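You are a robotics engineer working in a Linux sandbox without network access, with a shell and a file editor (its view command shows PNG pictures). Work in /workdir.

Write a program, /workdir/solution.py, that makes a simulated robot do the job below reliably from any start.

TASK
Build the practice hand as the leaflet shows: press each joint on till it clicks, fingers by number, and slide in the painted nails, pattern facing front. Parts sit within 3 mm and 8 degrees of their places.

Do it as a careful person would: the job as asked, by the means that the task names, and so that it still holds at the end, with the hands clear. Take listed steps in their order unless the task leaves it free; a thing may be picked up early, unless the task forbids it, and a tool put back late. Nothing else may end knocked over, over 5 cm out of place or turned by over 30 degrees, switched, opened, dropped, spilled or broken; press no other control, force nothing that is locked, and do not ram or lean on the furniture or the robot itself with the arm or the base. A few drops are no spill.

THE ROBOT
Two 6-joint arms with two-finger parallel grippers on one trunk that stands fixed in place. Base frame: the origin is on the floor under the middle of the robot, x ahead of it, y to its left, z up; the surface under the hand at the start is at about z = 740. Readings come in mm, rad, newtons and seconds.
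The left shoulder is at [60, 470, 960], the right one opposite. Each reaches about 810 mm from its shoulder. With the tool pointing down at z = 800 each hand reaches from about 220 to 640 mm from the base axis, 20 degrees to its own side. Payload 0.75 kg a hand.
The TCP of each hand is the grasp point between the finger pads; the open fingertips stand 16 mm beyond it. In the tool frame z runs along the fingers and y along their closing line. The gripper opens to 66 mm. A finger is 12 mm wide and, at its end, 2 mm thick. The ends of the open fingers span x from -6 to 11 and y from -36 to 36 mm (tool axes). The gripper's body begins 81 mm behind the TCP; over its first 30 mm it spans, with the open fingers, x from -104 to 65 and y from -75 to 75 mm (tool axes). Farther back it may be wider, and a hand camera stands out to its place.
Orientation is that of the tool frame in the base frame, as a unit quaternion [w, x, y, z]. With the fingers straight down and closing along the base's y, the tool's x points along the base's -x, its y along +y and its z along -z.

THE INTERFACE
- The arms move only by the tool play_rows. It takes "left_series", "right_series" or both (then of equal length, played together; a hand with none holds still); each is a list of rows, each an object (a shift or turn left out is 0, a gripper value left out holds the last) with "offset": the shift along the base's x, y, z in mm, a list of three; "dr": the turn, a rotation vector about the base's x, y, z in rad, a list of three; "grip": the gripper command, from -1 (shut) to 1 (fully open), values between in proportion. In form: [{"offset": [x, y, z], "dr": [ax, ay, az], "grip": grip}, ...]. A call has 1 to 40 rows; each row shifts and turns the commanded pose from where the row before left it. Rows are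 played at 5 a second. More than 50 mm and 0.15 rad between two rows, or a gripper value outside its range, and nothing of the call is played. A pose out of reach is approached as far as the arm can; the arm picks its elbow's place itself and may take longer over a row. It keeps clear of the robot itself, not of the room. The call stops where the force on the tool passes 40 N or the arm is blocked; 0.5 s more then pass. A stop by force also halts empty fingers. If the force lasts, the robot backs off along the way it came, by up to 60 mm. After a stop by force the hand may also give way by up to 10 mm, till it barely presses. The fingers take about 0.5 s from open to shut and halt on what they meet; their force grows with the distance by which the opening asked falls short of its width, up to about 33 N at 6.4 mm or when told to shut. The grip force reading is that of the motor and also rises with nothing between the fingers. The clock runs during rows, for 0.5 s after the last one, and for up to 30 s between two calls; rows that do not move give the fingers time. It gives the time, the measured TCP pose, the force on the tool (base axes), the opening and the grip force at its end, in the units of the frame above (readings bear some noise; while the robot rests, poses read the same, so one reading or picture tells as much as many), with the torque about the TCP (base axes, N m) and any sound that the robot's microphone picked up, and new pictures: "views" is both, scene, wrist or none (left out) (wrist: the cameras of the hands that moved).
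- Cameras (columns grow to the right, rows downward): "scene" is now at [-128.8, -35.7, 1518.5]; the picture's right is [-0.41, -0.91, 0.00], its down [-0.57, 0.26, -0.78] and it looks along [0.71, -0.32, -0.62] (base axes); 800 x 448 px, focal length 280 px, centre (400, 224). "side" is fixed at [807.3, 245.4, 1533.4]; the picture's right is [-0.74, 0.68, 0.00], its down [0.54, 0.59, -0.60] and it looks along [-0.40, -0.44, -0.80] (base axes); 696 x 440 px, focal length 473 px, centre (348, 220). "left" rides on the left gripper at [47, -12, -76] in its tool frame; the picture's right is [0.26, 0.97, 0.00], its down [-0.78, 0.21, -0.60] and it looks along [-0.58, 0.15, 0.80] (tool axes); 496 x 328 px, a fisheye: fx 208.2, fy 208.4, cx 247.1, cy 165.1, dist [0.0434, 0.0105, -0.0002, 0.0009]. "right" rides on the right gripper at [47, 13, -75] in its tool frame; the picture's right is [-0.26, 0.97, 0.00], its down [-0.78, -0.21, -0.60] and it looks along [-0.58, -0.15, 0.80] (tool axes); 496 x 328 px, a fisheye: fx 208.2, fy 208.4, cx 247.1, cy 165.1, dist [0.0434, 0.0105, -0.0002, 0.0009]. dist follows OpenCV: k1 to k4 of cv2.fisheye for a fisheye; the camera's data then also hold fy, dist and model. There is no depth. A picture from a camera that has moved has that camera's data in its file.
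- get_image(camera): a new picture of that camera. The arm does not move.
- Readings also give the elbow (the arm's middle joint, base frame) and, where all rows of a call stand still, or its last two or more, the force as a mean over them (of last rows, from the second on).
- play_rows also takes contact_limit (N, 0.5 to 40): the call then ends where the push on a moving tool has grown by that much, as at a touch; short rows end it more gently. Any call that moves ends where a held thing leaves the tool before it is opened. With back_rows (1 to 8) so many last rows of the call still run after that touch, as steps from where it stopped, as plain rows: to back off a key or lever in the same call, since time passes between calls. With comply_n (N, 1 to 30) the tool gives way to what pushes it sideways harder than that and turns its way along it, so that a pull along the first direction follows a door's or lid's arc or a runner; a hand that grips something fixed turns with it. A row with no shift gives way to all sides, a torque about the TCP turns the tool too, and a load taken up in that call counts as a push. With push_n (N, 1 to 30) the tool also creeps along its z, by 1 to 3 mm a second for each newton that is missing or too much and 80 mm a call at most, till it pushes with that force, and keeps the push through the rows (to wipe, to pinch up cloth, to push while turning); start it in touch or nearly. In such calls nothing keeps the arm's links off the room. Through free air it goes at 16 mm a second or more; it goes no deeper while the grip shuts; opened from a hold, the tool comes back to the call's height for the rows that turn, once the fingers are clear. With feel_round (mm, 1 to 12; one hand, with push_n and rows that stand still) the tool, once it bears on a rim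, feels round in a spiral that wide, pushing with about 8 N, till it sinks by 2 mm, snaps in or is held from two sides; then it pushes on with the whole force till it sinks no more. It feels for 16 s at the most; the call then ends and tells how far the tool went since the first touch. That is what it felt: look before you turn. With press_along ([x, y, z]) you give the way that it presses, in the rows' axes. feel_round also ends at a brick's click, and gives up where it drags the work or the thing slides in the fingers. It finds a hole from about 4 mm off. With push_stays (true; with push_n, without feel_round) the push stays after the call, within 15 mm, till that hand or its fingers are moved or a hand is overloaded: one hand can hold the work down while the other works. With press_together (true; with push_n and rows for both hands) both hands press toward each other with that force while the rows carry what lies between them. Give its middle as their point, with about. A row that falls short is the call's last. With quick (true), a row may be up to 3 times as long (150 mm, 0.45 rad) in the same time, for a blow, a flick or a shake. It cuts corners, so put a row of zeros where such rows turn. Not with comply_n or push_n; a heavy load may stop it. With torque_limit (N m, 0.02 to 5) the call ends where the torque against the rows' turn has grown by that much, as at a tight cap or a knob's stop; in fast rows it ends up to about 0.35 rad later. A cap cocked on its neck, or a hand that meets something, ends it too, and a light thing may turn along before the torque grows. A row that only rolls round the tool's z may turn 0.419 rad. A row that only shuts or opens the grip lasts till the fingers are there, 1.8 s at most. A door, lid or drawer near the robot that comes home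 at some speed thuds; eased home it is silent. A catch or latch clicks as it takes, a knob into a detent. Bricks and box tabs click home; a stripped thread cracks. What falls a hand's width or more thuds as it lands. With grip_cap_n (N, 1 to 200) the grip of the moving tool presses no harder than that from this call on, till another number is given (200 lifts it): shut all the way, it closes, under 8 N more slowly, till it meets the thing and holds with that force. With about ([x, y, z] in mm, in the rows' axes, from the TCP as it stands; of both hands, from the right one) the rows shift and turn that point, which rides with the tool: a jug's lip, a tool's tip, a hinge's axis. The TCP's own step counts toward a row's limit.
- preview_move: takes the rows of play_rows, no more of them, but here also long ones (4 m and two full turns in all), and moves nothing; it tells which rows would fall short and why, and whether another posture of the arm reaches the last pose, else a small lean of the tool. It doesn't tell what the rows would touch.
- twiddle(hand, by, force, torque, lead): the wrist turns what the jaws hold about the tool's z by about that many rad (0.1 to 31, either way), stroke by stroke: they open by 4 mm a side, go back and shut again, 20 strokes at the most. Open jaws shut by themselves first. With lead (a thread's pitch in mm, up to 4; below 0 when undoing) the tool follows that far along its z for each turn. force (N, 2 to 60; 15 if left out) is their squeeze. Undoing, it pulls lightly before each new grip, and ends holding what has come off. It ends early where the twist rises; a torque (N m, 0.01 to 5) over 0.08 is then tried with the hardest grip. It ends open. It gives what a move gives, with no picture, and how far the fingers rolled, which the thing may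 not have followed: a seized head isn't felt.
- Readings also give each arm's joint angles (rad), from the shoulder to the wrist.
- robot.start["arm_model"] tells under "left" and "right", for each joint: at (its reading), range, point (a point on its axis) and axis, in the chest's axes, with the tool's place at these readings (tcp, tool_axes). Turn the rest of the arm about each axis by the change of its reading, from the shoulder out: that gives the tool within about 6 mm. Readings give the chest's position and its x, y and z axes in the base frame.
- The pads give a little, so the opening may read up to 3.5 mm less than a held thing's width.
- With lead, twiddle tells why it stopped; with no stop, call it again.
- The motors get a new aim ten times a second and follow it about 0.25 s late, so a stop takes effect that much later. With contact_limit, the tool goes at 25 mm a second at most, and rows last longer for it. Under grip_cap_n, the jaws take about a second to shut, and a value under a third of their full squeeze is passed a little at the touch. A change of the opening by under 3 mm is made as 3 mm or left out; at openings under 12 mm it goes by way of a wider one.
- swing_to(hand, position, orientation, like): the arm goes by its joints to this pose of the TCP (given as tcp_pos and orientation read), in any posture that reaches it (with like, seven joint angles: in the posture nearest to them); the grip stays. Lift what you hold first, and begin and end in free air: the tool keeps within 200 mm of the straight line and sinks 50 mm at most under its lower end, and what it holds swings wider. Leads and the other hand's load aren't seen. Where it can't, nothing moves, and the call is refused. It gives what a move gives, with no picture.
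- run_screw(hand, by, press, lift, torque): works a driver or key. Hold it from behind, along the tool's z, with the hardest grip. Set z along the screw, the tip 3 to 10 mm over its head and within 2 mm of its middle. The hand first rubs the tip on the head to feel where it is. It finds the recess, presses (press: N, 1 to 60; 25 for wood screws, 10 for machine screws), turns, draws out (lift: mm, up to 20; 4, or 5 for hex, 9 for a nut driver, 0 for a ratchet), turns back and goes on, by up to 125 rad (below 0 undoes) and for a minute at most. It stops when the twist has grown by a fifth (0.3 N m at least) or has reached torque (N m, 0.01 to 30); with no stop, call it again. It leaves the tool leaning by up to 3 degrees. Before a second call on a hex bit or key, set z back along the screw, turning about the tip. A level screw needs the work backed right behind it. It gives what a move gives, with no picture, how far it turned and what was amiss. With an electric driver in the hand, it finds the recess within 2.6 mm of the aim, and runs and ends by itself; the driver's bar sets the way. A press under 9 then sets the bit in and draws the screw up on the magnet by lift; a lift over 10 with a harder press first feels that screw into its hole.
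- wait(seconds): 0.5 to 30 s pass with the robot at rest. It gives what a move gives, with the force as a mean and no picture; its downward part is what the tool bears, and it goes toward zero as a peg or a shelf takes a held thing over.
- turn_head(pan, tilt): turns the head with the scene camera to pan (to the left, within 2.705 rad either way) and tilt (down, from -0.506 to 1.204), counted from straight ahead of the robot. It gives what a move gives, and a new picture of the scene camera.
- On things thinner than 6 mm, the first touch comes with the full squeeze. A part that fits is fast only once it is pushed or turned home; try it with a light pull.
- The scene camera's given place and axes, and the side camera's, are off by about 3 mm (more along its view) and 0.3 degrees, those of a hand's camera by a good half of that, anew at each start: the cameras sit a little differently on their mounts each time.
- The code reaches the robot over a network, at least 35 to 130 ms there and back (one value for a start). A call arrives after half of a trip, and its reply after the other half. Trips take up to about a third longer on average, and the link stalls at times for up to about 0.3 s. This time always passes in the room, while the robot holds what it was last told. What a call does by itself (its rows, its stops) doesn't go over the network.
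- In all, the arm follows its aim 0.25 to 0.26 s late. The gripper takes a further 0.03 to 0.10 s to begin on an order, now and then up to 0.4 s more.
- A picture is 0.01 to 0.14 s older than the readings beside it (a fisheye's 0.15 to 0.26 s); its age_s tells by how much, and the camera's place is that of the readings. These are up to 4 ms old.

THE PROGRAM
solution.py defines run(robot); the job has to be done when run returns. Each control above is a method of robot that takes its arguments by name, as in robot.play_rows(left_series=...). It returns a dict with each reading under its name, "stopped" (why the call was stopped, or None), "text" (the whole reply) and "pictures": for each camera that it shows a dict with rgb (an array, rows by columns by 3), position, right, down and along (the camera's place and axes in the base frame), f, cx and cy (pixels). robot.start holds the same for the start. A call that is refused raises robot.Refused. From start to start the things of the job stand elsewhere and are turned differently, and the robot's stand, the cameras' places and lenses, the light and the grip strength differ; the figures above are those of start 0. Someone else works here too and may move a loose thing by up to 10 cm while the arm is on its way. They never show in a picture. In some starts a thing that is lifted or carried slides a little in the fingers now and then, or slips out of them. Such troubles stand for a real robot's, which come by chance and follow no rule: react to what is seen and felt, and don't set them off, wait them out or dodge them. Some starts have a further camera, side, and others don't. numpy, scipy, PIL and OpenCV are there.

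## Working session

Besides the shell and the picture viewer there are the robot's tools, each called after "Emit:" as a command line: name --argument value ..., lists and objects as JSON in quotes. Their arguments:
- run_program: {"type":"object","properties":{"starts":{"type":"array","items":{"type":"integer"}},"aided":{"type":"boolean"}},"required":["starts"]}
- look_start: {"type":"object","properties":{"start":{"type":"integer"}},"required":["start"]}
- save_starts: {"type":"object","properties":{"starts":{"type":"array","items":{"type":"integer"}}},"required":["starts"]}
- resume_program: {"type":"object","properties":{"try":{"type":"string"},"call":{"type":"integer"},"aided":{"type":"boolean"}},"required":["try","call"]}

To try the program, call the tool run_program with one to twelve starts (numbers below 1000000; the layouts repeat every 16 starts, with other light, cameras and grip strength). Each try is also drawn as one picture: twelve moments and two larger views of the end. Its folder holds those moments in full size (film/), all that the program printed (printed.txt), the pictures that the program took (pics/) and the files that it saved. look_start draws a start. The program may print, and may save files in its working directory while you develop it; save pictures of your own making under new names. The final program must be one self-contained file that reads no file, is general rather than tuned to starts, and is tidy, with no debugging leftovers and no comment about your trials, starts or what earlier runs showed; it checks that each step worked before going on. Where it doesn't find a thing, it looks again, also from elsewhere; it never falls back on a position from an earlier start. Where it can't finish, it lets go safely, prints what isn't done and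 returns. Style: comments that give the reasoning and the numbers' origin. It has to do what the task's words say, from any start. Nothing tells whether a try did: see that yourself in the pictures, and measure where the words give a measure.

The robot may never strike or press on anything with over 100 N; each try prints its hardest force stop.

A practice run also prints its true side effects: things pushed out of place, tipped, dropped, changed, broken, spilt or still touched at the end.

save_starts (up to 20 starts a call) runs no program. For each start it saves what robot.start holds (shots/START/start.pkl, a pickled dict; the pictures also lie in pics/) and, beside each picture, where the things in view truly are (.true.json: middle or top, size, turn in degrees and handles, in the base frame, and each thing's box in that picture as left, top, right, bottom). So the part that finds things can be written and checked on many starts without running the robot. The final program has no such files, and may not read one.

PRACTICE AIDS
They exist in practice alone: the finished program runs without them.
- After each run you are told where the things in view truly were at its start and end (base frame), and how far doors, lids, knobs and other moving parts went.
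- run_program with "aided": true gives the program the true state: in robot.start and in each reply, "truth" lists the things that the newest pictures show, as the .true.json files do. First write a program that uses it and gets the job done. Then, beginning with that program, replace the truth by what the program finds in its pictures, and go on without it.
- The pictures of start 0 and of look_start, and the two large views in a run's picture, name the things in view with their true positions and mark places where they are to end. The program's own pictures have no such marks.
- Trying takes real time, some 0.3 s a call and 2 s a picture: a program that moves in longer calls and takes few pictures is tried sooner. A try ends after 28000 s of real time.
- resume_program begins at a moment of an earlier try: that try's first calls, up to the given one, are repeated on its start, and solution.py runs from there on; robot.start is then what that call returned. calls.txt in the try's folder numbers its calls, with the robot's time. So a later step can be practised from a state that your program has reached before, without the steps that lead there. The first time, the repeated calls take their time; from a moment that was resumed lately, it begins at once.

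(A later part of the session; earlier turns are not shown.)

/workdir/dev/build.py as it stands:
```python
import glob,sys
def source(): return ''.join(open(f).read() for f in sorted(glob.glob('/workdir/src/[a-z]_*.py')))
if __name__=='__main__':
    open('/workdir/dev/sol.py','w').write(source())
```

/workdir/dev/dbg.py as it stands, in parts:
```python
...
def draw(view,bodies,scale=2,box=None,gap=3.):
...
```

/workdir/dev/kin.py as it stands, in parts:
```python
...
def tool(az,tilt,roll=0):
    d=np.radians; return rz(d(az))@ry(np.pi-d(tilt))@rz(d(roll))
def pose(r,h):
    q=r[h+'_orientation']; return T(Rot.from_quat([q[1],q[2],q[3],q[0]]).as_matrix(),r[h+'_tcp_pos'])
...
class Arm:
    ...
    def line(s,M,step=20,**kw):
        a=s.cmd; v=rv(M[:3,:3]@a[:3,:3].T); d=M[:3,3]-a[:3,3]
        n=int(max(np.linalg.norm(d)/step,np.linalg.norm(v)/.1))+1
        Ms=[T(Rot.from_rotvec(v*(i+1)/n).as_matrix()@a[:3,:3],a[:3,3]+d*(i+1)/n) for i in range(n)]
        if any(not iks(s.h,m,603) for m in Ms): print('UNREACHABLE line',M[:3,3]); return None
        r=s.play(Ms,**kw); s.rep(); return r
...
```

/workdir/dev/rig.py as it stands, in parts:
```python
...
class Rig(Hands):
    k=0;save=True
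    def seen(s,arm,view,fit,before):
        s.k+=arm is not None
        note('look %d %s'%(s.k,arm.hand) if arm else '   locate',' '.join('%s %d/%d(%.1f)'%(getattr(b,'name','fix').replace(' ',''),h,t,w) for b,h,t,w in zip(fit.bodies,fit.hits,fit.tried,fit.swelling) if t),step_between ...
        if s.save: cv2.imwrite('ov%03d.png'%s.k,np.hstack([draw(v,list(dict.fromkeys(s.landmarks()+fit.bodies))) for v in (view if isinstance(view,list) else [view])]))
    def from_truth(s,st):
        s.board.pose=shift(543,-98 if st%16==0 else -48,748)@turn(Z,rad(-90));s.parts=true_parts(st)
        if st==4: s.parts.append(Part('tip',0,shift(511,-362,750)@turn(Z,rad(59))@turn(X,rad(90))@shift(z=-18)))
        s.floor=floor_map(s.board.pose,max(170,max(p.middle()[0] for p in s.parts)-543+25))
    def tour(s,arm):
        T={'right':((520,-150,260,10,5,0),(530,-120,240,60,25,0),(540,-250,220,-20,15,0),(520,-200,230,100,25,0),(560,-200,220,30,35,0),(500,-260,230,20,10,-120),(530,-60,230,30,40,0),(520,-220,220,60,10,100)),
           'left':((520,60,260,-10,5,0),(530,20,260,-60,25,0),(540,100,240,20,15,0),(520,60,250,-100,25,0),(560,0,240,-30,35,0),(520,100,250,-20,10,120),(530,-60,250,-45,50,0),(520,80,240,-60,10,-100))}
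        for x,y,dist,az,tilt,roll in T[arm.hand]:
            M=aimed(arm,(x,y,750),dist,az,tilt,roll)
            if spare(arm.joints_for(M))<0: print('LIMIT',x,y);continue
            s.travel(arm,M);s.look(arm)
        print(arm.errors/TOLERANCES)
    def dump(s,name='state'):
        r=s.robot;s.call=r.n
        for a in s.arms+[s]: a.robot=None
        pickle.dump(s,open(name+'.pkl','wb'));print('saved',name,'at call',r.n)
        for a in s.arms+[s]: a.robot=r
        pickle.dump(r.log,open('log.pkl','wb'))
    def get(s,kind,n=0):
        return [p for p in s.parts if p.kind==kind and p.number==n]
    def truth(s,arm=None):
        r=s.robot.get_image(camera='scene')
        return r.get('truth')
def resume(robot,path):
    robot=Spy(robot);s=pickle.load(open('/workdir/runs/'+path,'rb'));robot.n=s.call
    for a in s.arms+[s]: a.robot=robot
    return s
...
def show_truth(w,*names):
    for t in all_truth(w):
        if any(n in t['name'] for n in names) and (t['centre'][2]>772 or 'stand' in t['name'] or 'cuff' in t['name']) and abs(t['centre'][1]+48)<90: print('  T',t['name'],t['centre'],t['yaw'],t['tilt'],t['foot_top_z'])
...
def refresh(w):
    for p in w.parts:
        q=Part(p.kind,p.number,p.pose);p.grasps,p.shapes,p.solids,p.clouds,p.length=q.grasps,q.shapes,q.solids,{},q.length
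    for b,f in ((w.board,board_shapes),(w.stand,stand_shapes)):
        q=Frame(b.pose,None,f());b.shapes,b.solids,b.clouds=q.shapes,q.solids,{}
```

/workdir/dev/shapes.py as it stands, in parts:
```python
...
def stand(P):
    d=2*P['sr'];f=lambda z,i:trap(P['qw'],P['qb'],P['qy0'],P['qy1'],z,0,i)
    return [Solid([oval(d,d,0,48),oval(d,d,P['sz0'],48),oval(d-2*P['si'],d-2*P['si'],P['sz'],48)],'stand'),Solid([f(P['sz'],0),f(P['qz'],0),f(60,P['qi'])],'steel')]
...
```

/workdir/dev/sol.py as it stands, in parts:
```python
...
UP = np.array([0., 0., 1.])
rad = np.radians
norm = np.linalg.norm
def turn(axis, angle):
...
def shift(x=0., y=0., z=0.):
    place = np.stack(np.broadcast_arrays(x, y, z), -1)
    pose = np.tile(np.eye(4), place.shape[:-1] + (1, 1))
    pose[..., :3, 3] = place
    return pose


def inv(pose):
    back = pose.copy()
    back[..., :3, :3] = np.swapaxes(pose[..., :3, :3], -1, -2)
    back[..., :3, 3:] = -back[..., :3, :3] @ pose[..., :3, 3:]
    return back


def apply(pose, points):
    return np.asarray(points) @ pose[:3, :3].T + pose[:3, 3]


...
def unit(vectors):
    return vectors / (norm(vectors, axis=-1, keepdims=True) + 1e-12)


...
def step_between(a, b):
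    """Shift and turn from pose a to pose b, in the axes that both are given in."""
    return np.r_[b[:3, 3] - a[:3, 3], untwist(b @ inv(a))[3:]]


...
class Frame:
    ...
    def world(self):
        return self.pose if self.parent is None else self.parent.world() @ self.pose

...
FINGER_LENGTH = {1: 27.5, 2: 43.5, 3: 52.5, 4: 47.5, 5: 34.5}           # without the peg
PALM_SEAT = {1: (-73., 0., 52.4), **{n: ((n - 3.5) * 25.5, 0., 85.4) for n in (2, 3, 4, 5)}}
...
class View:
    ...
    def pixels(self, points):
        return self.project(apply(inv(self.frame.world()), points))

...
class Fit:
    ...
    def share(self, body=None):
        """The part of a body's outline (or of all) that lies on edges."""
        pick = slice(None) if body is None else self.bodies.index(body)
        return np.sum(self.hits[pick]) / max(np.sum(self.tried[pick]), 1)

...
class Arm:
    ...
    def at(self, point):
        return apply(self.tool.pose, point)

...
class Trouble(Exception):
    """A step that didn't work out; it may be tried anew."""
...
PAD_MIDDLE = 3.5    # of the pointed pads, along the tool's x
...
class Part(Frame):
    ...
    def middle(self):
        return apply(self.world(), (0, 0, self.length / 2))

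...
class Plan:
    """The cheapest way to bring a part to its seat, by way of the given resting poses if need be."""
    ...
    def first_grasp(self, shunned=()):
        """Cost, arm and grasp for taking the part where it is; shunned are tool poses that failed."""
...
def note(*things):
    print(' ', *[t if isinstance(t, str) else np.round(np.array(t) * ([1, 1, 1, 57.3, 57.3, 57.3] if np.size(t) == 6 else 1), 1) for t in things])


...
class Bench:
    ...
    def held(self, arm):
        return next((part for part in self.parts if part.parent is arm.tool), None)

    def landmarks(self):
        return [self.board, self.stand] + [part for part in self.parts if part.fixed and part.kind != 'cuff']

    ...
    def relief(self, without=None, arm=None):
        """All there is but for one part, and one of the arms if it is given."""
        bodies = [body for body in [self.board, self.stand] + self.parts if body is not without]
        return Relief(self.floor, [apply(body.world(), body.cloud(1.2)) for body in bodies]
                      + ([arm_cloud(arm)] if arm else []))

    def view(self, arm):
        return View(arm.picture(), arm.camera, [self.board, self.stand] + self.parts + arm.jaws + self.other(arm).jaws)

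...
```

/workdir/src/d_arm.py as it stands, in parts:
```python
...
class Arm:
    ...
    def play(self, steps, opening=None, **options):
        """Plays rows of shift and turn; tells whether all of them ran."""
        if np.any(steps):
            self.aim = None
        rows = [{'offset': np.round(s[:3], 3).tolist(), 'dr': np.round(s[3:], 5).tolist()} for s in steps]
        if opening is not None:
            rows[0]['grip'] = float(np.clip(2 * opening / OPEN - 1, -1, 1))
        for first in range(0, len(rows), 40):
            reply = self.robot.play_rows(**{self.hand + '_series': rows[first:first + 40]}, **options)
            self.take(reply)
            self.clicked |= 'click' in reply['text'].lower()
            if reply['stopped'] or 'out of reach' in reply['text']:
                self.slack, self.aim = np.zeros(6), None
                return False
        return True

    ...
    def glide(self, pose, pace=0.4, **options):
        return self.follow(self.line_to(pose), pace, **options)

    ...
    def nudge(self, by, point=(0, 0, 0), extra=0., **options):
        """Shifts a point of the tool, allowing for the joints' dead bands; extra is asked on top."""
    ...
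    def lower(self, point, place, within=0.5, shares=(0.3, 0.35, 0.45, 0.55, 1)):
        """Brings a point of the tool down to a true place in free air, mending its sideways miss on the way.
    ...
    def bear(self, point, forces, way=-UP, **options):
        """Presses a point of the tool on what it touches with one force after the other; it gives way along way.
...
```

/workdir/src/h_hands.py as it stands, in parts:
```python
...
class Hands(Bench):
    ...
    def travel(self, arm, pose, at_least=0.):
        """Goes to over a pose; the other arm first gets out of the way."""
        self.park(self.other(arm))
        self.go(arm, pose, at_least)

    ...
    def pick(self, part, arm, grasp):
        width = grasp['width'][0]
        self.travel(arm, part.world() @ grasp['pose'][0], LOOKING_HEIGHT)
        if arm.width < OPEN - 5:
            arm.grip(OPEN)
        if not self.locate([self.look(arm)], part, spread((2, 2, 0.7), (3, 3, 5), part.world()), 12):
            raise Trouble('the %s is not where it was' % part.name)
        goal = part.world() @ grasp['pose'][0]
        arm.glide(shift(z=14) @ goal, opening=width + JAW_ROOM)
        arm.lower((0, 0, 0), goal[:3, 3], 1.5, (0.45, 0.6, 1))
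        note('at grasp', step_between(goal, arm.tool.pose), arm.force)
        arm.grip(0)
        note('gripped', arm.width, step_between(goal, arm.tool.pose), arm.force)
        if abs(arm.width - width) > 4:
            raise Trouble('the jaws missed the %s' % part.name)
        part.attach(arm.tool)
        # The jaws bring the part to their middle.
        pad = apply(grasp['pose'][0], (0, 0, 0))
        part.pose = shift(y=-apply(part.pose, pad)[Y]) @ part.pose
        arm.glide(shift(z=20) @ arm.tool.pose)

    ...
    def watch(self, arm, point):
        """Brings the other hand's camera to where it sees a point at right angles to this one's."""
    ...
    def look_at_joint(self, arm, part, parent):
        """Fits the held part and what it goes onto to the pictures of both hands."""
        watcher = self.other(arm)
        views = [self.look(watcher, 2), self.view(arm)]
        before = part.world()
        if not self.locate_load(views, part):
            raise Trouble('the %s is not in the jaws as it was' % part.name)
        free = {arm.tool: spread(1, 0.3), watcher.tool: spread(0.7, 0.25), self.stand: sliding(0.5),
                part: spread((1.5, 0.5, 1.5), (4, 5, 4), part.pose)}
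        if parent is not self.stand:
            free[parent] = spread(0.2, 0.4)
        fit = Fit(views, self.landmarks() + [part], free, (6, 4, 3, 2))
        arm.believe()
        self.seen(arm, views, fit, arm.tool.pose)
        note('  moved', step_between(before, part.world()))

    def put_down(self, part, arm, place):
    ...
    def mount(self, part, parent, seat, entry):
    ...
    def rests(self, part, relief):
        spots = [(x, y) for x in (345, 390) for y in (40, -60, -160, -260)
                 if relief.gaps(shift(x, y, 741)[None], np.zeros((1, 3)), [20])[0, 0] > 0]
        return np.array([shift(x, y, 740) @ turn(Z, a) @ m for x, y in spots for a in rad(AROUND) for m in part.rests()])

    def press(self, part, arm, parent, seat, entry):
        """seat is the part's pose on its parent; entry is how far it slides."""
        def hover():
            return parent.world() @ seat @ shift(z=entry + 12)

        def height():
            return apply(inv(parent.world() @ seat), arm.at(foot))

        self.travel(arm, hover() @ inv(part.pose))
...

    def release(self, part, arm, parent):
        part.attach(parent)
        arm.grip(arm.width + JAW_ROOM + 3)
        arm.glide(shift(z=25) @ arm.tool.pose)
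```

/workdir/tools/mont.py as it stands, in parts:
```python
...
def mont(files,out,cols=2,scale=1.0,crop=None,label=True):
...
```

View /workdir/v/a.png

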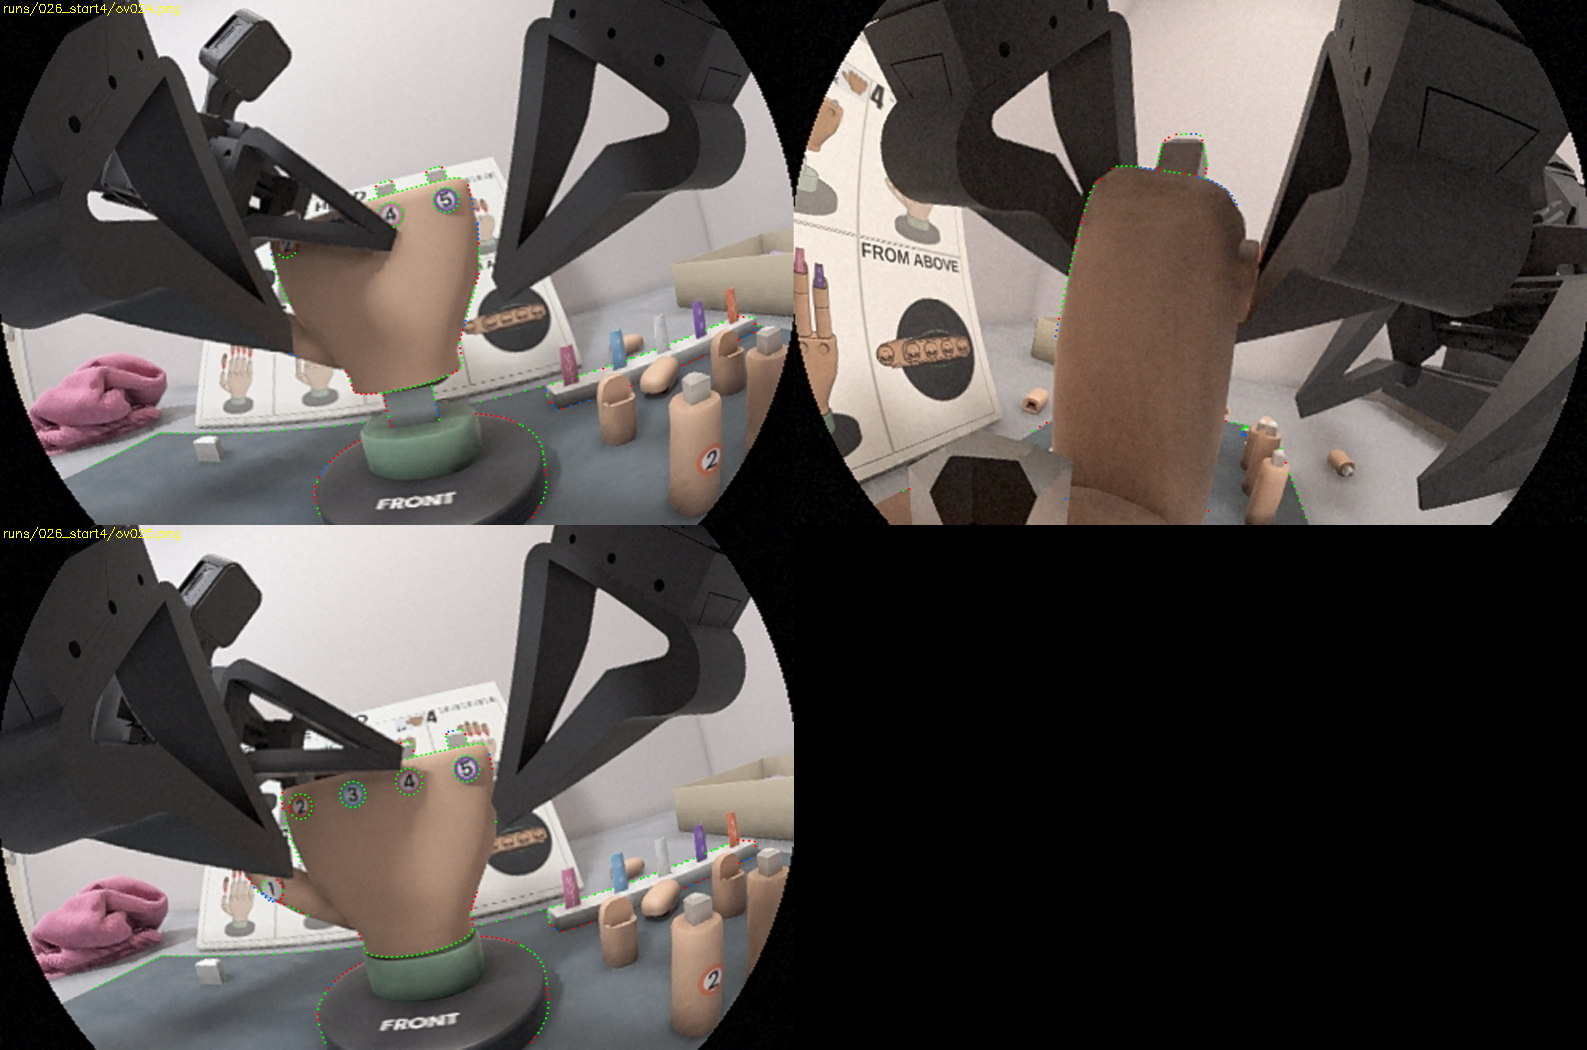

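Emit:
resume_program --try "026_start4" --call 131 --aided true

```text
start 4: the program ran to its end; ended at 329 s after 48 calls; force stops 0; side effects: none; picture: runs/027_start4/film.png
truly, at the start (base frame, mm): wrist cuff middle [499.0, 63.0, 759.0], turned 16.0 degrees; painted nail middle [605.0, -238.0, 769.0], turned -90.0 degrees; painted nail middle [605.0, -318.0, 769.0], turned -90.0 degrees; painted nail middle [605.0, -198.0, 769.0], turned -90.0 degrees; painted nail middle [605.0, -158.0, 769.0], turned -90.0 degrees; painted nail middle [605.0, -278.0, 769.0], turned -90.0 degrees; practice palm middle [588.0, 138.0, 795.0], turned -90.0 degrees; practice thumb middle [377.0, -273.0, 748.0], turned -173.0 degrees; practice fingertip middle [538.0, -158.0, 766.0], turned -90.0 degrees; practice finger middle [475.0, -158.0, 774.0], turned -90.0 degrees; practice fingertip middle [573.0, -209.0, 757.0], turned -146.0 degrees; practice finger middle [457.0, -321.0, 756.0], turned -19.0 degrees; practice fingertip middle [538.0, -238.0, 766.0], turned -90.0 degrees; practice finger middle [475.0, -198.0, 776.0], turned -90.0 degrees; practice fingertip middle [678.0, -248.0, 749.0], turned 14.0 degrees; practice finger middle [475.0, -238.0, 770.0], turned -90.0 degrees
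truly, at the end (base frame, mm): wrist cuff middle [536.0, -56.0, 777.0], turned -95.0 degrees; painted nail middle [605.0, -158.0, 769.0], turned -90.0 degrees; painted nail middle [605.0, -278.0, 769.0], turned -90.0 degrees; practice palm middle [536.0, -40.0, 835.0], turned -92.0 degrees; practice thumb middle [377.0, -273.0, 748.0], turned -173.0 degrees; practice fingertip middle [538.0, -158.0, 766.0], turned -90.0 degrees; practice finger middle [475.0, -158.0, 774.0], turned -90.0 degrees; practice fingertip middle [572.0, -209.0, 757.0], turned -146.0 degrees; practice finger middle [457.0, -321.0, 756.0], turned -19.0 degrees; practice fingertip middle [538.0, -238.0, 766.0], turned -90.0 degrees; practice finger middle [535.0, -69.0, 902.0], turned -87.0 degrees; practice fingertip middle [678.0, -248.0, 749.0], turned 14.0 degrees; practice finger middle [475.0, -238.0, 770.0], turned -90.0 degrees; practice fingertip middle [512.0, -363.0, 750.0], turned 61.0 degrees; practice stand middle [536.0, -56.0, 778.0], turned -93.0 degrees; practice work board middle [542.0, -48.0, 753.0], turned -90.0 degrees
4 76/87(0.3) [ 0.9 -0.6  0.2  0.4  0.5 -4.4]
  at grasp [-0.5  0.2  0.  -0.8  0.9  0.6] [-4.  -1.5  2. ]
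  gripped 16.0 [ 0.9  0.8 -0.1 -0.7  0.8  0.6] [-2.4  0.2  1.7]
  watch az-59 t48 185
  look 27 left fix 83/102(-0.0) fix 2/10(-0.1) palm 148/170(-0.0) [ 0.7 -0.2 -0.1 -0.1 -0.2 -0.1]
     locate finger4 54/69(0.1) [-2.4  0.3 -1.5 -0.8 -1.4  0.5]
  look 28 right fix 125/145(0.0) fix 43/51(0.0) palm 200/236(0.0) finger4 58/68(-0.1) [0. 0. 0. 0. 0. 0.]
    moved [ 0.6  3.2 -1.3  0.2  0.8  0.5]
  miss [-0.8 -2.5  4.5  0.2 -1.1 -0.5]
  look 29 left fix 80/103(-0.0) fix 7/9(-0.1) palm 148/169(-0.0) [-0.  -0.2 -0.2 -0.2 -0.1 -0.1]
     locate finger4 58/68(-0.1) [ 0.3 -0.1 -0.   0.2 -0.4  0. ]
  look 30 right fix 121/144(-0.0) fix 47/49(-0.0) palm 213/238(0.0) finger4 57/68(-0.1) [0. 0. 0. 0. 0. 0.]
    moved [-0.2 -0.3 -0.  -0.5 -0.2 -0.3]
  miss [0.7 0.3 0.8 0.2 0.1 0.5]
  look 31 left fix 82/102(-0.0) fix 2/8(-0.1) palm 149/165(-0.0) [-0.2 -0.   0.1  0.  -0.  -0.1]
     locate finger4 52/62(-0.2) [ 0.1 -0.   0.4 -0.1  0.9 -0.3]
  look 32 right fix 123/143(0.0) fix 43/49(0.0) palm 201/226(0.0) finger4 49/61(-0.1) [0. 0. 0. 0. 0. 0.]
    moved [ 0.1 -0.2  0.6  0.4 -0.2 -0.7]
  check [ 0.3  0.2 12.8  0.4 -0.9 -1. ]
  entered [ 0.1 -0.2  2.8] [7.1 3.3 1.5]
  bear 3 [-0.4 -0.1  1.2] [4.6 3.1 7.8] [ 0.5 -1.  -1.1]
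  bear 6 [-0.8 -0.5  1.1] [0.6 0.6 8.5] [ 0.9 -0.9 -1. ]
  bear 9 [-1.   0.1  0.8] [ 4.   1.4 14.1] [ 1.  -1.  -1.3]
  bear 12 [-0.3 -0.7  0.5] [-3.8 -2.4 15.4] [ 0.9 -0.6 -1.2]
  bear 15 [-0.4 -0.4  0.4] [ 2.8  1.1 18. ] [ 1.1 -0.8 -1.4]
   [169] TEXT ['heard: snap']
  bear 18 [-0.5 -0.2 -0.1] [-1.1 -0.9 20.1] [ 1.2 -0.8 -1.4]
  bear 21 [-0.5 -0.1 -0.2] [-1.3 -0.5 22. ] [ 1.2 -0.8 -1.4]
   [171] TEXT ['heard: snap']
  bear 24 [-0.3 -0.  -1.2] [-2.4 -1.2 22.8] [ 1.5 -0.8 -1.3]
  bear 27 [-0.3  0.1 -1.2] [ 0.7 -0.2 27.8] [ 1.5 -0.8 -1.3]
  bear 30 [-0.3  0.2 -1.3] [ 1.8  0.4 32.2] [ 1.5 -0.7 -1.4]
  eased [ 0.1 -0.4 -0.7] [-5.5 -1.9 -3.1]
  clicked 0 [ 0.1 -0.4 -0.7  0.7  0.8 -1.2]
  look 33 left fix 81/101(0.1) fix 7/9(-0.1) palm 139/152(-0.1) [-0.3  0.2  1.1  0.1  0.1  0.1]
     locate finger4 33/52(0.2) [ 0.2 -0.   0.5 -0.1 -0.3  1.8]
   [178] TEXT ['taken']
   [179] TEXT ['taken']
  T wrist cuff [536.0, -56.0, 777.0] -95.0 0 [766.0, 788.0]
  T practice palm [536.0, -40.0, 835.0] -92.0 0 [788.0, 882.0]
  T practice finger [535.0, -69.0, 902.0] -87.0 0 [873.0, 930.0]
  T practice stand [536.0, -56.0, 778.0] -93.0 0 [748.0, 808.0]
saved f4 at call 179
```

```bash
cd /workdir; python - <<'E'
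import cv2,numpy as np
a=cv2.imread('runs/027_start4/ov026.png');b=cv2.imread('runs/027_start4/ov030.png')
cv2.imwrite('v/a.png',np.vstack([np.hstack([a,a*0]),b])[:, :][::1,::1]);print(a.shape,b.shape)
im=np.hstack([a[150:656,250:750],b[100:606,250:750],b[100:606,1240:1740]]);cv2.imwrite('v/a.png',im)
E
```

```text
(656, 992, 3) (656, 1984, 3)
```

View /workdir/v/a.png

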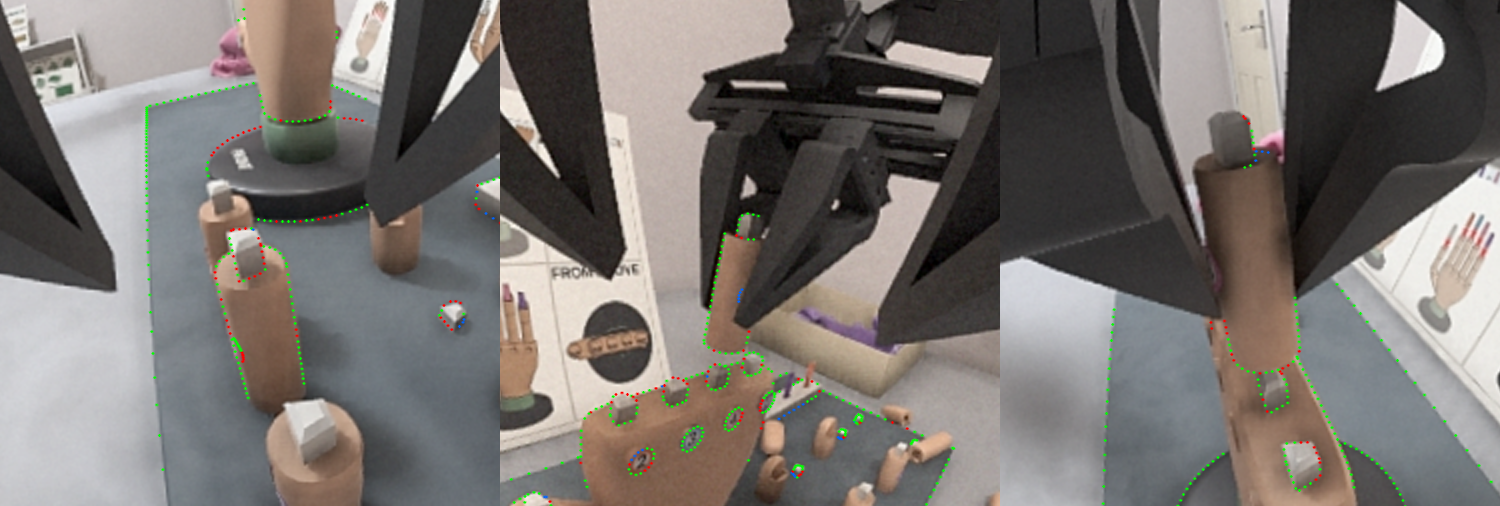

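```bash
cd /workdir; python - <<'E'
p='src/d_arm.py';s=open(p).read()
s=s.replace("self.clicked |= 'click' in reply['text'].lower()","self.clicked |= any(line.startswith('heard') and ('snap' in line or 'click' in line)\n                                for line in reply['text'].split('\\n'))");open(p,'w').write(s)
p='dev/rig.py';s=open(p).read()
s=s.replace("        s.k+=arm is not None\n","""        s.k+=arm is not None
        V=view if isinstance(view,list) else [view]
        pickle.dump([(np.uint8(v.image),v.focal,v.centre,v.fisheye,v.frame.world(),[(getattr(b,'name','board' if b is s.board else 'stand' if b is s.stand else 'jaw%d'%(1 if b.solids[0].middle[1]>0 else -1)),b.world(),b in fit.bodies or b in s.landmarks()) for b in v.bodies]) for v in V],open('vw%03d.pkl'%s.k,'wb'))
""")
s=s.replace("""        note('look %d""","""        if s.loud or (arm is None and fit.share()<.7): note('look %d""").replace("k=0;save=True","k=0;save=True;loud=False")
open(p,'w').write(s)
p='src/h_hands.py';s=open(p).read()
s=s.replace("        note('  moved', step_between(before, part.world()))\n","").replace("        note('at grasp', step_between(goal, arm.tool.pose), arm.force)\n","")
open(p,'w').write(s)
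E
cat > solution.py <<'E'
import sys; sys.path.insert(0,'/workdir/dev')
from rig import *
def run(robot):
    w=resume(robot,'027_start4/f4.pkl');R,L=w.arms;refresh(w)
    palm=w.get('palm')[0];palm.pose=shift(z=40)@turn(Z,rad(1));f4=w.get('finger',4)[0];f4.pose=shift(*PALM_SEAT[4])@turn(Z,rad(5))
    p=w.get('finger',1)[0]
    ok=mount(w,p,palm,shift(*PALM_SEAT[1]),9.5);show_truth(w,'cuff','stand','palm','finger','thumb');w.dump('f1')
    p=min(w.get('tip'),key=lambda p:norm(p.middle()[:2]-(538,-238)))
    ok=mount(w,p,f4,shift(z=FINGER_LENGTH[4]),9.5);show_truth(w,'stand','finger');w.dump('t4')
E
python dev/build.py
```

```text
(no output)
```

Emit:
resume_program --try "027_start4" --call 179 --aided true

```text
start 4: the program crashed; ended at 486 s after 85 calls; force stops 0; side effects: ph tip is still touched; picture: runs/028_start4/film.png
truly, at the start (base frame, mm): wrist cuff middle [499.0, 63.0, 759.0], turned 16.0 degrees; painted nail middle [605.0, -238.0, 769.0], turned -90.0 degrees; painted nail middle [605.0, -318.0, 769.0], turned -90.0 degrees; painted nail middle [605.0, -198.0, 769.0], turned -90.0 degrees; painted nail middle [605.0, -158.0, 769.0], turned -90.0 degrees; painted nail middle [605.0, -278.0, 769.0], turned -90.0 degrees; practice palm middle [588.0, 138.0, 795.0], turned -90.0 degrees; practice thumb middle [377.0, -273.0, 748.0], turned -173.0 degrees; practice fingertip middle [538.0, -158.0, 766.0], turned -90.0 degrees; practice finger middle [475.0, -158.0, 774.0], turned -90.0 degrees; practice fingertip middle [573.0, -209.0, 757.0], turned -146.0 degrees; practice finger middle [457.0, -321.0, 756.0], turned -19.0 degrees; practice fingertip middle [538.0, -238.0, 766.0], turned -90.0 degrees; practice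 finger middle [475.0, -198.0, 776.0], turned -90.0 degrees; practice fingertip middle [678.0, -248.0, 749.0], turned 14.0 degrees; practice finger middle [475.0, -238.0, 770.0], turned -90.0 degrees
truly, at the end (base frame, mm): wrist cuff middle [536.0, -56.0, 777.0], turned -94.0 degrees; painted nail middle [605.0, -238.0, 769.0], turned -90.0 degrees; painted nail middle [605.0, -158.0, 769.0], turned -90.0 degrees; painted nail middle [605.0, -278.0, 769.0], turned -90.0 degrees; practice palm middle [536.0, -40.0, 835.0], turned -91.0 degrees; practice thumb middle [537.0, 17.0, 859.0], turned -93.0 degrees; practice fingertip middle [538.0, -158.0, 766.0], turned -90.0 degrees; practice finger middle [475.0, -158.0, 774.0], turned -90.0 degrees; practice fingertip middle [572.0, -209.0, 757.0], turned -146.0 degrees; practice finger middle [457.0, -321.0, 756.0], turned -19.0 degrees; practice fingertip middle [535.0, -68.0, 949.0], turned -89.0 degrees; practice finger middle [536.0, -69.0, 902.0], turned -88.0 degrees; practice fingertip middle [678.0, -248.0, 749.0], turned 14.0 degrees; practice finger middle [475.0, -238.0, 770.0], turned -90.0 degrees; practice fingertip middle [512.0, -363.0, 750.0], turned 61.0 degrees; practice stand middle [536.0, -56.0, 778.0], turned -93.0 degrees
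2] [-3.7 -2.9  2.2]
  put [-0.2  0.4  0.6  0.1  0.1  0. ] [-3.  -4.6  3.8]
  finger 1 left 0.1 az-150 t30 [ 0.5  0.1 20.1]
  gripped 16.8 [ 1.1 -0.6 -0.1  0.5  0.5 -0.1] [-3.5  3.9  1.8]
  watch az29 t60 220
  miss [-0.4 -2.2  5.7 -1.9 -0.8  2. ]
  miss [ 1.1  0.6  0.2 -0.7 -0.5  1.1]
  check [-0.1 -0.2 11.4 -0.6 -0.1  2.4]
  entered [-0.4  0.1  3.3] [ 7.1 -5.1  0.6]
  bear 3 [0.1 0.2 1.7] [ 5.5 -4.2  6.2] [-1.1 -0.5  3. ]
  bear 6 [0.1 0.3 1.6] [ 2.7 -2.5  8.2] [-1.2 -0.5  3.3]
  bear 9 [0.1 0.3 1.5] [ 6.6 -4.  12.2] [-1.3 -0.5  3.4]
  bear 12 [-0.9  0.3  0.9] [ 5.8 -4.3 13.8] [-1.2 -0.5  3.5]
  bear 15 [-3.5  0.6  0.2] [-1.3  2.1 15.8] [-1.3 -0.   3.8]
  bear 18 [-4.8  1.1 -0.6] [ 3.6 -0.9 19.5] [-1.4 -0.   3.7]
   [229] TEXT ['heard: snap']
  bear 21 [-9.5  1.4 -3.8] [ 3.5  0.1 22.1] [-1.2  0.4  3.8]
  eased [-5.1  0.7 -1.3] [ 7.4 -7.  -0.1]
  clicked 1 [-5.1  0.7 -1.3  0.5 -1.5  3.3]
     locate finger1 19/40(0.0) [-0.6 -0.   0.8  0.6 -0.1 -0.5]
   [234] TEXT ['taken']
   [235] TEXT ['taken']
  T wrist cuff [536.0, -56.0, 777.0] -94.0 0 [766.0, 788.0]
  T practice palm [536.0, -40.0, 835.0] -91.0 0 [788.0, 882.0]
  T practice thumb [537.0, 17.0, 859.0] -93.0 0 [840.0, 877.0]
  T practice finger [535.0, -69.0, 902.0] -88.0 0 [873.0, 930.0]
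  T practice stand [536.0, -56.0, 778.0] -93.0 0 [748.0, 808.0]
saved f1 at call 235
  tip right 0.0 az74 t30 [-0.5  0.1 20.1]
  gripped 16.8 [ 0.   0.7 -0.1 -0.2  0.8  0.8] [-4.2 -1.   0.9]
  watch az-59 t48 185
  miss [-0.5  1.3  3.7 -0.7 -1.7 -2. ]
  miss [ 0.2 -0.4  1.4  1.8  0.1 -0.9]
  check [-0.  -0.1 13.4 -1.1 -0.7  2.3]
  entered [-0.2  0.4 12.1] [5.5 2.6 5.7]
  wiggled [-0.1  0.6 10.6] [ 1.   1.1 12.4]
  wiggled [-0.2  0.6 10.4] [-2.3 -1.7 10.4]
TROUBLE the tip does not go on
Traceback (most recent call last):
  File "solution.py", line 9, in run
    ok=mount(w,p,f4,shift(z=FINGER_LENGTH[4]),9.5);show_truth(w,'stand','finger');w.dump('t4')
  File "/workdir/dev/rig.py", line 57, in mount
    try: return w.mount(part,*a)
                ~~~~~~~^^^^^^^^^
  File "/workdir/dev/sol.py", line 1324, in mount
    clicked = self.press(part, arm, parent, seat, entry)
  File "/workdir/dev/sol.py", line 1375, in press
    raise Trouble('the %s does not go on' % part.name)
sol.Trouble: the tip does not go on
```

```bash
cd /workdir; ls runs/028_start4/ov*; python - <<'E'
import cv2,numpy as np,glob
f=sorted(glob.glob('runs/028_start4/ov*'))[-1]
b=cv2.imread(f)
im=np.hstack([cv2.resize(b[200:500,350:650],None,fx=2.5,fy=2.5,interpolation=cv2.INTER_CUBIC),cv2.resize(b[200:500,1350:1650],None,fx=2.5,fy=2.5,interpolation=cv2.INTER_CUBIC)]);cv2.imwrite('v/a.png',im)
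E
```

```text
runs/028_start4/ov034.png
runs/028_start4/ov035.png
runs/028_start4/ov036.png
runs/028_start4/ov037.png
runs/028_start4/ov038.png
runs/028_start4/ov039.png
runs/028_start4/ov040.png
runs/028_start4/ov041.png
runs/028_start4/ov042.png
runs/028_start4/ov043.png
runs/028_start4/ov044.png
runs/028_start4/ov045.png
runs/028_start4/ov046.png
runs/028_start4/ov047.png
runs/028_start4/ov048.png
runs/028_start4/ov049.png
runs/028_start4/ov050.png
```

View /workdir/v/a.png

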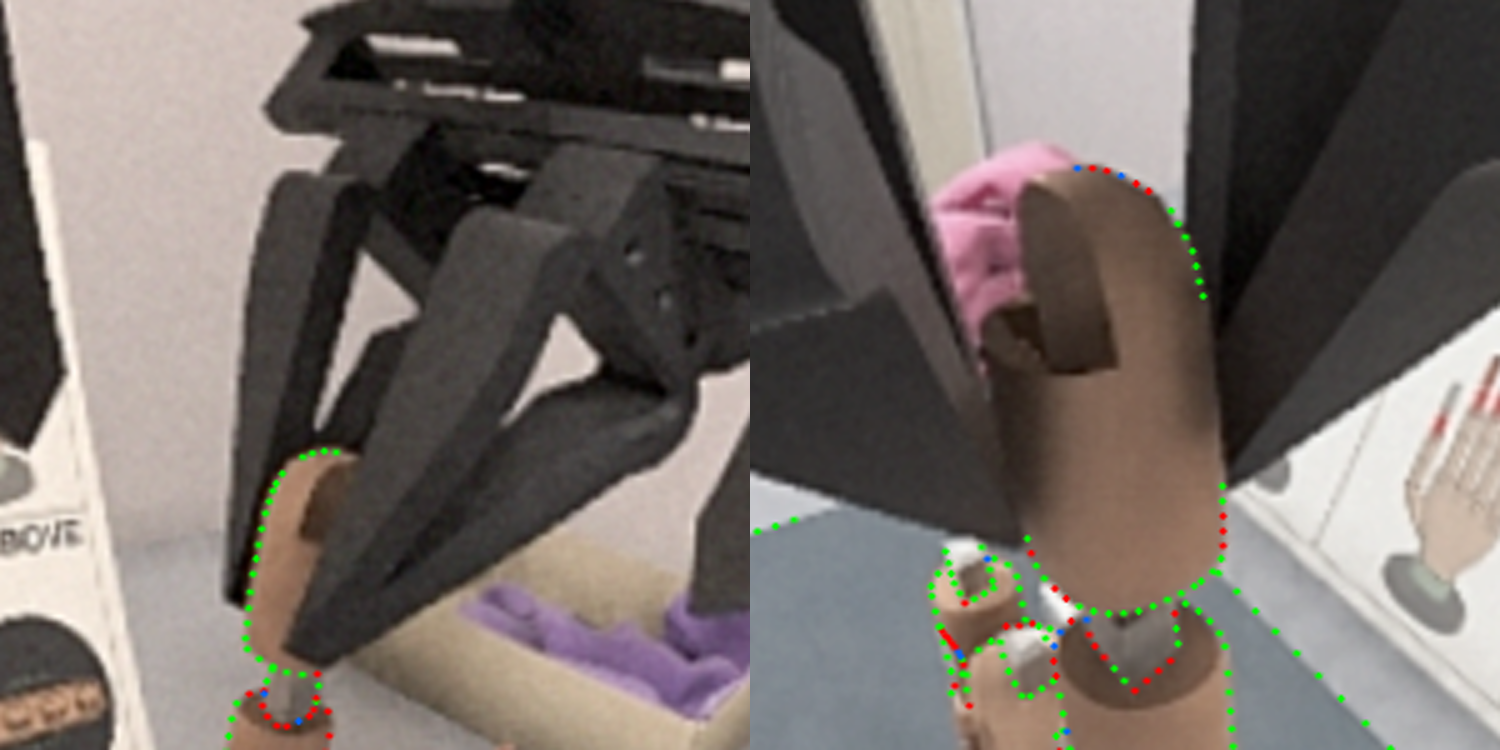

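```bash
cd /workdir; python - <<'E'
p='src/h_hands.py';s=open(p).read()
a=s.index('    def press(');b=s.index('    def release(')
s=s[:a]+'''    def align(self, part, arm, parent, seat, entry):
        """Brings the held part to just over where it starts to slide on; entry is how far it slides."""
        def hover():
            return parent.world() @ seat @ shift(z=entry + 12)

        self.travel(arm, hover() @ inv(part.pose))
        arm.glide(hover() @ inv(part.pose))
        self.watch(arm, apply(hover(), (0, 0, -6)))
        for k in range(3):
            if k:
                arm.glide(hover() @ inv(part.pose))
            self.look_at_joint(arm, part, parent)
            miss = step_between(part.world(), hover())
            note('miss', miss)
            if norm(miss[:3]) < 5 and norm(miss[3:]) < rad(2):
                break
        arm.lower(part.pose[:3, 3], apply(parent.world() @ seat, (0, 0, entry + 2)))
        self.look_at_joint(arm, part, parent)
        note('check', step_between(parent.world() @ seat, part.world()))

    def press(self, part, arm, parent, seat, entry):
        def height():
            return apply(inv(parent.world() @ seat), arm.at(foot))

        self.align(part, arm, parent, seat, entry)
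        foot = part.pose[:3, 3]
        arm.clicked = False
        pads = apply(part.pose, (0, 0, apply(inv(part.pose), (PAD_MIDDLE, 0, 8))[Z]))
        arm.nudge(apply(parent.world() @ seat, (0, 0, entry - 5)) - arm.at(foot), foot)
        note('entered', height(), arm.force)
        for _ in range(2):
            if height()[Z] > entry - 3.2:
                around = rad(np.arange(0, 361, 45))
                arm.bear(pads, [-4 * UP] + [(4 * np.cos(a), 4 * np.sin(a), -4) for a in around] + [-4 * UP])
                note('wiggled', height(), arm.force)
        if height()[Z] > entry - 3.2:
            arm.bear(pads, [0 * UP], 0 * UP)
            raise Trouble('the %s does not go on' % part.name)
        while height()[Z] > 4:
            was = height()[Z]
            arm.nudge(-min(was - 1, 12) * UP, foot)
            note('slid', height(), arm.force)
            if was - height()[Z] < 2:
                break
        # The push has to point into the stand's foot, or the stand tips over its rim.
        middle = self.stand.world()[:3, 3]
        outward = (arm.at(pads) - middle) * [1, 1, 0]
        way = unit(middle + outward * min(1, 40 / (norm(outward) + 1e-9)) - arm.at(pads))
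        for force in range(3, 5 if part.kind in ('cuff', 'nail') else 34, 3):
            if arm.clicked or not arm.bear(pads, [force * way]):
                break
            note('bear', force, height(), arm.force, step_between(parent.world() @ seat, part.world())[3:] * 57.3)
        arm.bear(pads, [0 * UP], 0 * UP)
        note('eased', height(), arm.force)
        return arm.clicked or part.kind in ('cuff', 'nail')

'''+s[b:]
open(p,'w').write(s)
E
cat > solution.py <<'E'
import sys; sys.path.insert(0,'/workdir/dev')
from rig import *
def run(robot):
    w=resume(robot,'028_start4/f1.pkl');R,L=w.arms;refresh(w)
    f4=w.get('finger',4)[0];f4.pose=shift(*PALM_SEAT[4])@turn(Z,rad(3))
    p=min(w.get('tip'),key=lambda p:norm(p.middle()[:2]-(538,-238)));seat=shift(z=FINGER_LENGTH[4])
    rel=w.relief(p);plan=Plan(w.arms,p,f4.world()@seat,w.rests(p,rel),rel);c,arm,g=plan.first_grasp();w.pick(p,arm,g)
    w.align(p,arm,f4,seat,9.5);w.dump('aligned');S=f4.world()@seat;foot=p.pose[:3,3]
    for dx,dy in ((0,0),(1.2,0),(-1.2,0),(0,1.2),(0,-1.2),(2.4,0),(-2.4,0),(0,2.4),(0,-2.4)):
        arm.nudge(apply(S,(dx,dy,22))-arm.at(foot),foot)
        arm.lower(foot,apply(S,(dx,dy,12.5)),0.35);a=apply(inv(S),arm.at(foot))
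        arm.nudge(apply(S,(dx,dy,4))-arm.at(foot),foot)
        note((dx,dy),a,apply(inv(S),arm.at(foot)),arm.force)
        arm.nudge(8*UP,foot)
E
python dev/build.py
```

```text
(no output)
```

Emit:
resume_program --try "028_start4" --call 235 --aided true

```text
start 4: the program ran to its end; ended at 650 s after 139 calls; force stops 0; side effects: ph tip is still touched; picture: runs/029_start4/film.png
truly, at the start (base frame, mm): wrist cuff middle [499.0, 63.0, 759.0], turned 16.0 degrees; painted nail middle [605.0, -238.0, 769.0], turned -90.0 degrees; painted nail middle [605.0, -318.0, 769.0], turned -90.0 degrees; painted nail middle [605.0, -198.0, 769.0], turned -90.0 degrees; painted nail middle [605.0, -158.0, 769.0], turned -90.0 degrees; painted nail middle [605.0, -278.0, 769.0], turned -90.0 degrees; practice palm middle [588.0, 138.0, 795.0], turned -90.0 degrees; practice thumb middle [377.0, -273.0, 748.0], turned -173.0 degrees; practice fingertip middle [538.0, -158.0, 766.0], turned -90.0 degrees; practice finger middle [475.0, -158.0, 774.0], turned -90.0 degrees; practice fingertip middle [573.0, -209.0, 757.0], turned -146.0 degrees; practice finger middle [457.0, -321.0, 756.0], turned -19.0 degrees; practice fingertip middle [538.0, -238.0, 766.0], turned -90.0 degrees; practice finger middle [475.0, -198.0, 776.0], turned -90.0 degrees; practice fingertip middle [678.0, -248.0, 749.0], turned 14.0 degrees; practice finger middle [475.0, -238.0, 770.0], turned -90.0 degrees
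truly, at the end (base frame, mm): wrist cuff middle [538.0, -76.0, 777.0], turned -91.0 degrees; painted nail middle [605.0, -158.0, 769.0], turned -90.0 degrees; practice palm middle [538.0, -61.0, 835.0], turned -90.0 degrees; practice thumb middle [537.0, -3.0, 860.0], turned -85.0 degrees; practice fingertip middle [538.0, -158.0, 766.0], turned -90.0 degrees; practice finger middle [475.0, -158.0, 774.0], turned -90.0 degrees; practice fingertip middle [572.0, -209.0, 757.0], turned -146.0 degrees; practice finger middle [457.0, -321.0, 756.0], turned -19.0 degrees; practice fingertip middle [534.0, -68.0, 950.0], turned -88.0 degrees; practice finger middle [538.0, -89.0, 902.0], turned -86.0 degrees; practice fingertip middle [678.0, -248.0, 749.0], turned 14.0 degrees; practice finger middle [475.0, -238.0, 770.0], turned -90.0 degrees; practice fingertip middle [512.0, -363.0, 750.0], turned 62.0 degrees; practice stand middle [538.0, -76.0, 778.0], turned -91.0 degrees; practice work board middle [543.0, -48.0, 753.0], turned -90.0 degrees; practice leaflet middle [775.0, 13.0, 873.0], turned -89.0 degrees
  gripped 16.8 [ 0.2  0.4 -0.  -0.1 -0.  -0.1] [ 2.  -0.3  2.3]
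  watch az-75 t48 185
  miss [ 1.7 -0.6  3.3  1.2 -0.2 -1. ]
  check [-0.1 -0.1 13.4 -0.4 -0.8  1.1]
saved aligned at call 263
  [0 0] [ 0.   0.1 12.9] [-0.5  0.8 12.3] [2.4 0.2 8.5]
  [1.2 0. ] [ 0.9  0.1 13.6] [ 0.5  0.4 12.2] [5.8 3.7 6.2]
  [-1.2  0. ] [-1.4 -0.3 10.7] [-0.2  1.   8.2] [5.3 3.  6.6]
  [0.  1.2] [-0.1  1.4  8.9] [-0.3  2.1  9.1] [8.7 3.5 0.2]
  [ 0.  -1.2] [-0.2 -1.8 12.3] [ 0.5 -1.3  4. ] [5.  3.5 1.5]
  [2.4 0. ] [ 2.2  0.  12.1] [ 2.6 -0.2  4.3] [2.5 1.5 0.5]
  [-2.4  0. ] [-2.5 -0.1 12.8] [-2.6  0.1  4.7] [4.4 3.8 1.1]
  [0.  2.4] [ 0.3  2.9 11.2] [0.3 2.1 3.4] [5.5 3.2 1.3]
  [ 0.  -2.4] [-0.1 -2.3 13.3] [ 1.  -3.6  1.6] [ 8.1  5.8 -1.1]
```

```bash
cd /workdir; cat >> dev/rig.py <<'E'
def zoom(v,point,bodies=None,half=30,scale=8):
    u=v.pixels(np.array([point]))[0];return draw(v,bodies,scale,(u[0]-half,u[1]-half,u[0]+half,u[1]+half),2.)
E
cat > solution.py <<'E'
import sys; sys.path.insert(0,'/workdir/dev')
from rig import *
def run(robot):
    w=resume(robot,'029_start4/aligned.pkl');R,L=w.arms;refresh(w);arm=R
    f4=w.get('finger',4)[0];p=w.held(R);seat=shift(z=FINGER_LENGTH[4]);S=f4.world()@seat;foot=p.pose[:3,3];I=[]
    def pics():
        for a,h in ((L,24),(R,48)):
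            v=w.view(a);I.extend([zoom(v,apply(S,(0,0,10)),None,h,192//h),zoom(v,apply(S,(0,0,10)),[p,f4],h,192//h)])
        for t in w.robot.truth:
            if t['centre'][2]>890: print(t['name'],t['centre'],t['foot_top_z'],t['size'])
    pics();note(apply(inv(S),arm.at(foot)),arm.force,S[:3,3])
    arm.nudge(apply(S,(0,0,4))-arm.at(foot),foot);note(apply(inv(S),arm.at(foot)),arm.force);pics()
    mont(I,'/workdir/v/a.png',4)
E
```

```text
(no output)
```

Emit:
resume_program --try "029_start4" --call 263 --aided true

```text
start 4: the program ran to its end; ended at 486 s after 5 calls; force stops 0; side effects: ph tip is still touched; picture: runs/030_start4/film.png
truly, at the start (base frame, mm): wrist cuff middle [499.0, 63.0, 759.0], turned 16.0 degrees; painted nail middle [605.0, -238.0, 769.0], turned -90.0 degrees; painted nail middle [605.0, -318.0, 769.0], turned -90.0 degrees; painted nail middle [605.0, -198.0, 769.0], turned -90.0 degrees; painted nail middle [605.0, -158.0, 769.0], turned -90.0 degrees; painted nail middle [605.0, -278.0, 769.0], turned -90.0 degrees; practice palm middle [588.0, 138.0, 795.0], turned -90.0 degrees; practice thumb middle [377.0, -273.0, 748.0], turned -173.0 degrees; practice fingertip middle [538.0, -158.0, 766.0], turned -90.0 degrees; practice finger middle [475.0, -158.0, 774.0], turned -90.0 degrees; practice fingertip middle [573.0, -209.0, 757.0], turned -146.0 degrees; practice finger middle [457.0, -321.0, 756.0], turned -19.0 degrees; practice fingertip middle [538.0, -238.0, 766.0], turned -90.0 degrees; practice finger middle [475.0, -198.0, 776.0], turned -90.0 degrees; practice fingertip middle [678.0, -248.0, 749.0], turned 14.0 degrees; practice finger middle [475.0, -238.0, 770.0],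 turned -90.0 degrees
truly, at the end (base frame, mm): wrist cuff middle [537.0, -56.0, 777.0], turned -93.0 degrees; painted nail middle [605.0, -158.0, 769.0], turned -90.0 degrees; practice palm middle [537.0, -39.0, 835.0], turned -89.0 degrees; practice thumb middle [536.0, 18.0, 860.0], turned -89.0 degrees; practice fingertip middle [538.0, -158.0, 766.0], turned -90.0 degrees; practice finger middle [475.0, -158.0, 774.0], turned -90.0 degrees; practice fingertip middle [572.0, -209.0, 757.0], turned -146.0 degrees; practice finger middle [457.0, -321.0, 756.0], turned -19.0 degrees; practice fingertip middle [537.0, -68.0, 951.0], turned -89.0 degrees; practice finger middle [537.0, -68.0, 902.0], turned -86.0 degrees; practice fingertip middle [678.0, -248.0, 749.0], turned 14.0 degrees; practice finger middle [475.0, -238.0, 770.0], turned -90.0 degrees; practice fingertip middle [512.0, -363.0, 750.0], turned 61.0 degrees; practice stand middle [537.0, -55.0, 778.0], turned -91.0 degrees; practice work board middle [543.0, -48.0, 753.0], turned -90.0 degrees; practice leaflet middle [775.0, 13.0, 873.0], turned -89.0 degrees
practice fingertip [537.0, -68.0, 952.0] [934.0, 970.0] [19.0, 17.0, 36.0]
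practice finger [537.0, -68.0, 902.0] [873.0, 931.0] [18.0, 17.0, 57.0]
  [ 0.3 -0.  13.3] [6.1 2.6 3.2] [536.7 -67.3 921. ]
  [-0.1  0.3 12.3] [3.8 0.3 8.8]
practice fingertip [537.0, -68.0, 951.0] [933.0, 969.0] [19.0, 17.0, 36.0]
practice finger [537.0, -68.0, 902.0] [873.0, 931.0] [18.0, 17.0, 57.0]
```

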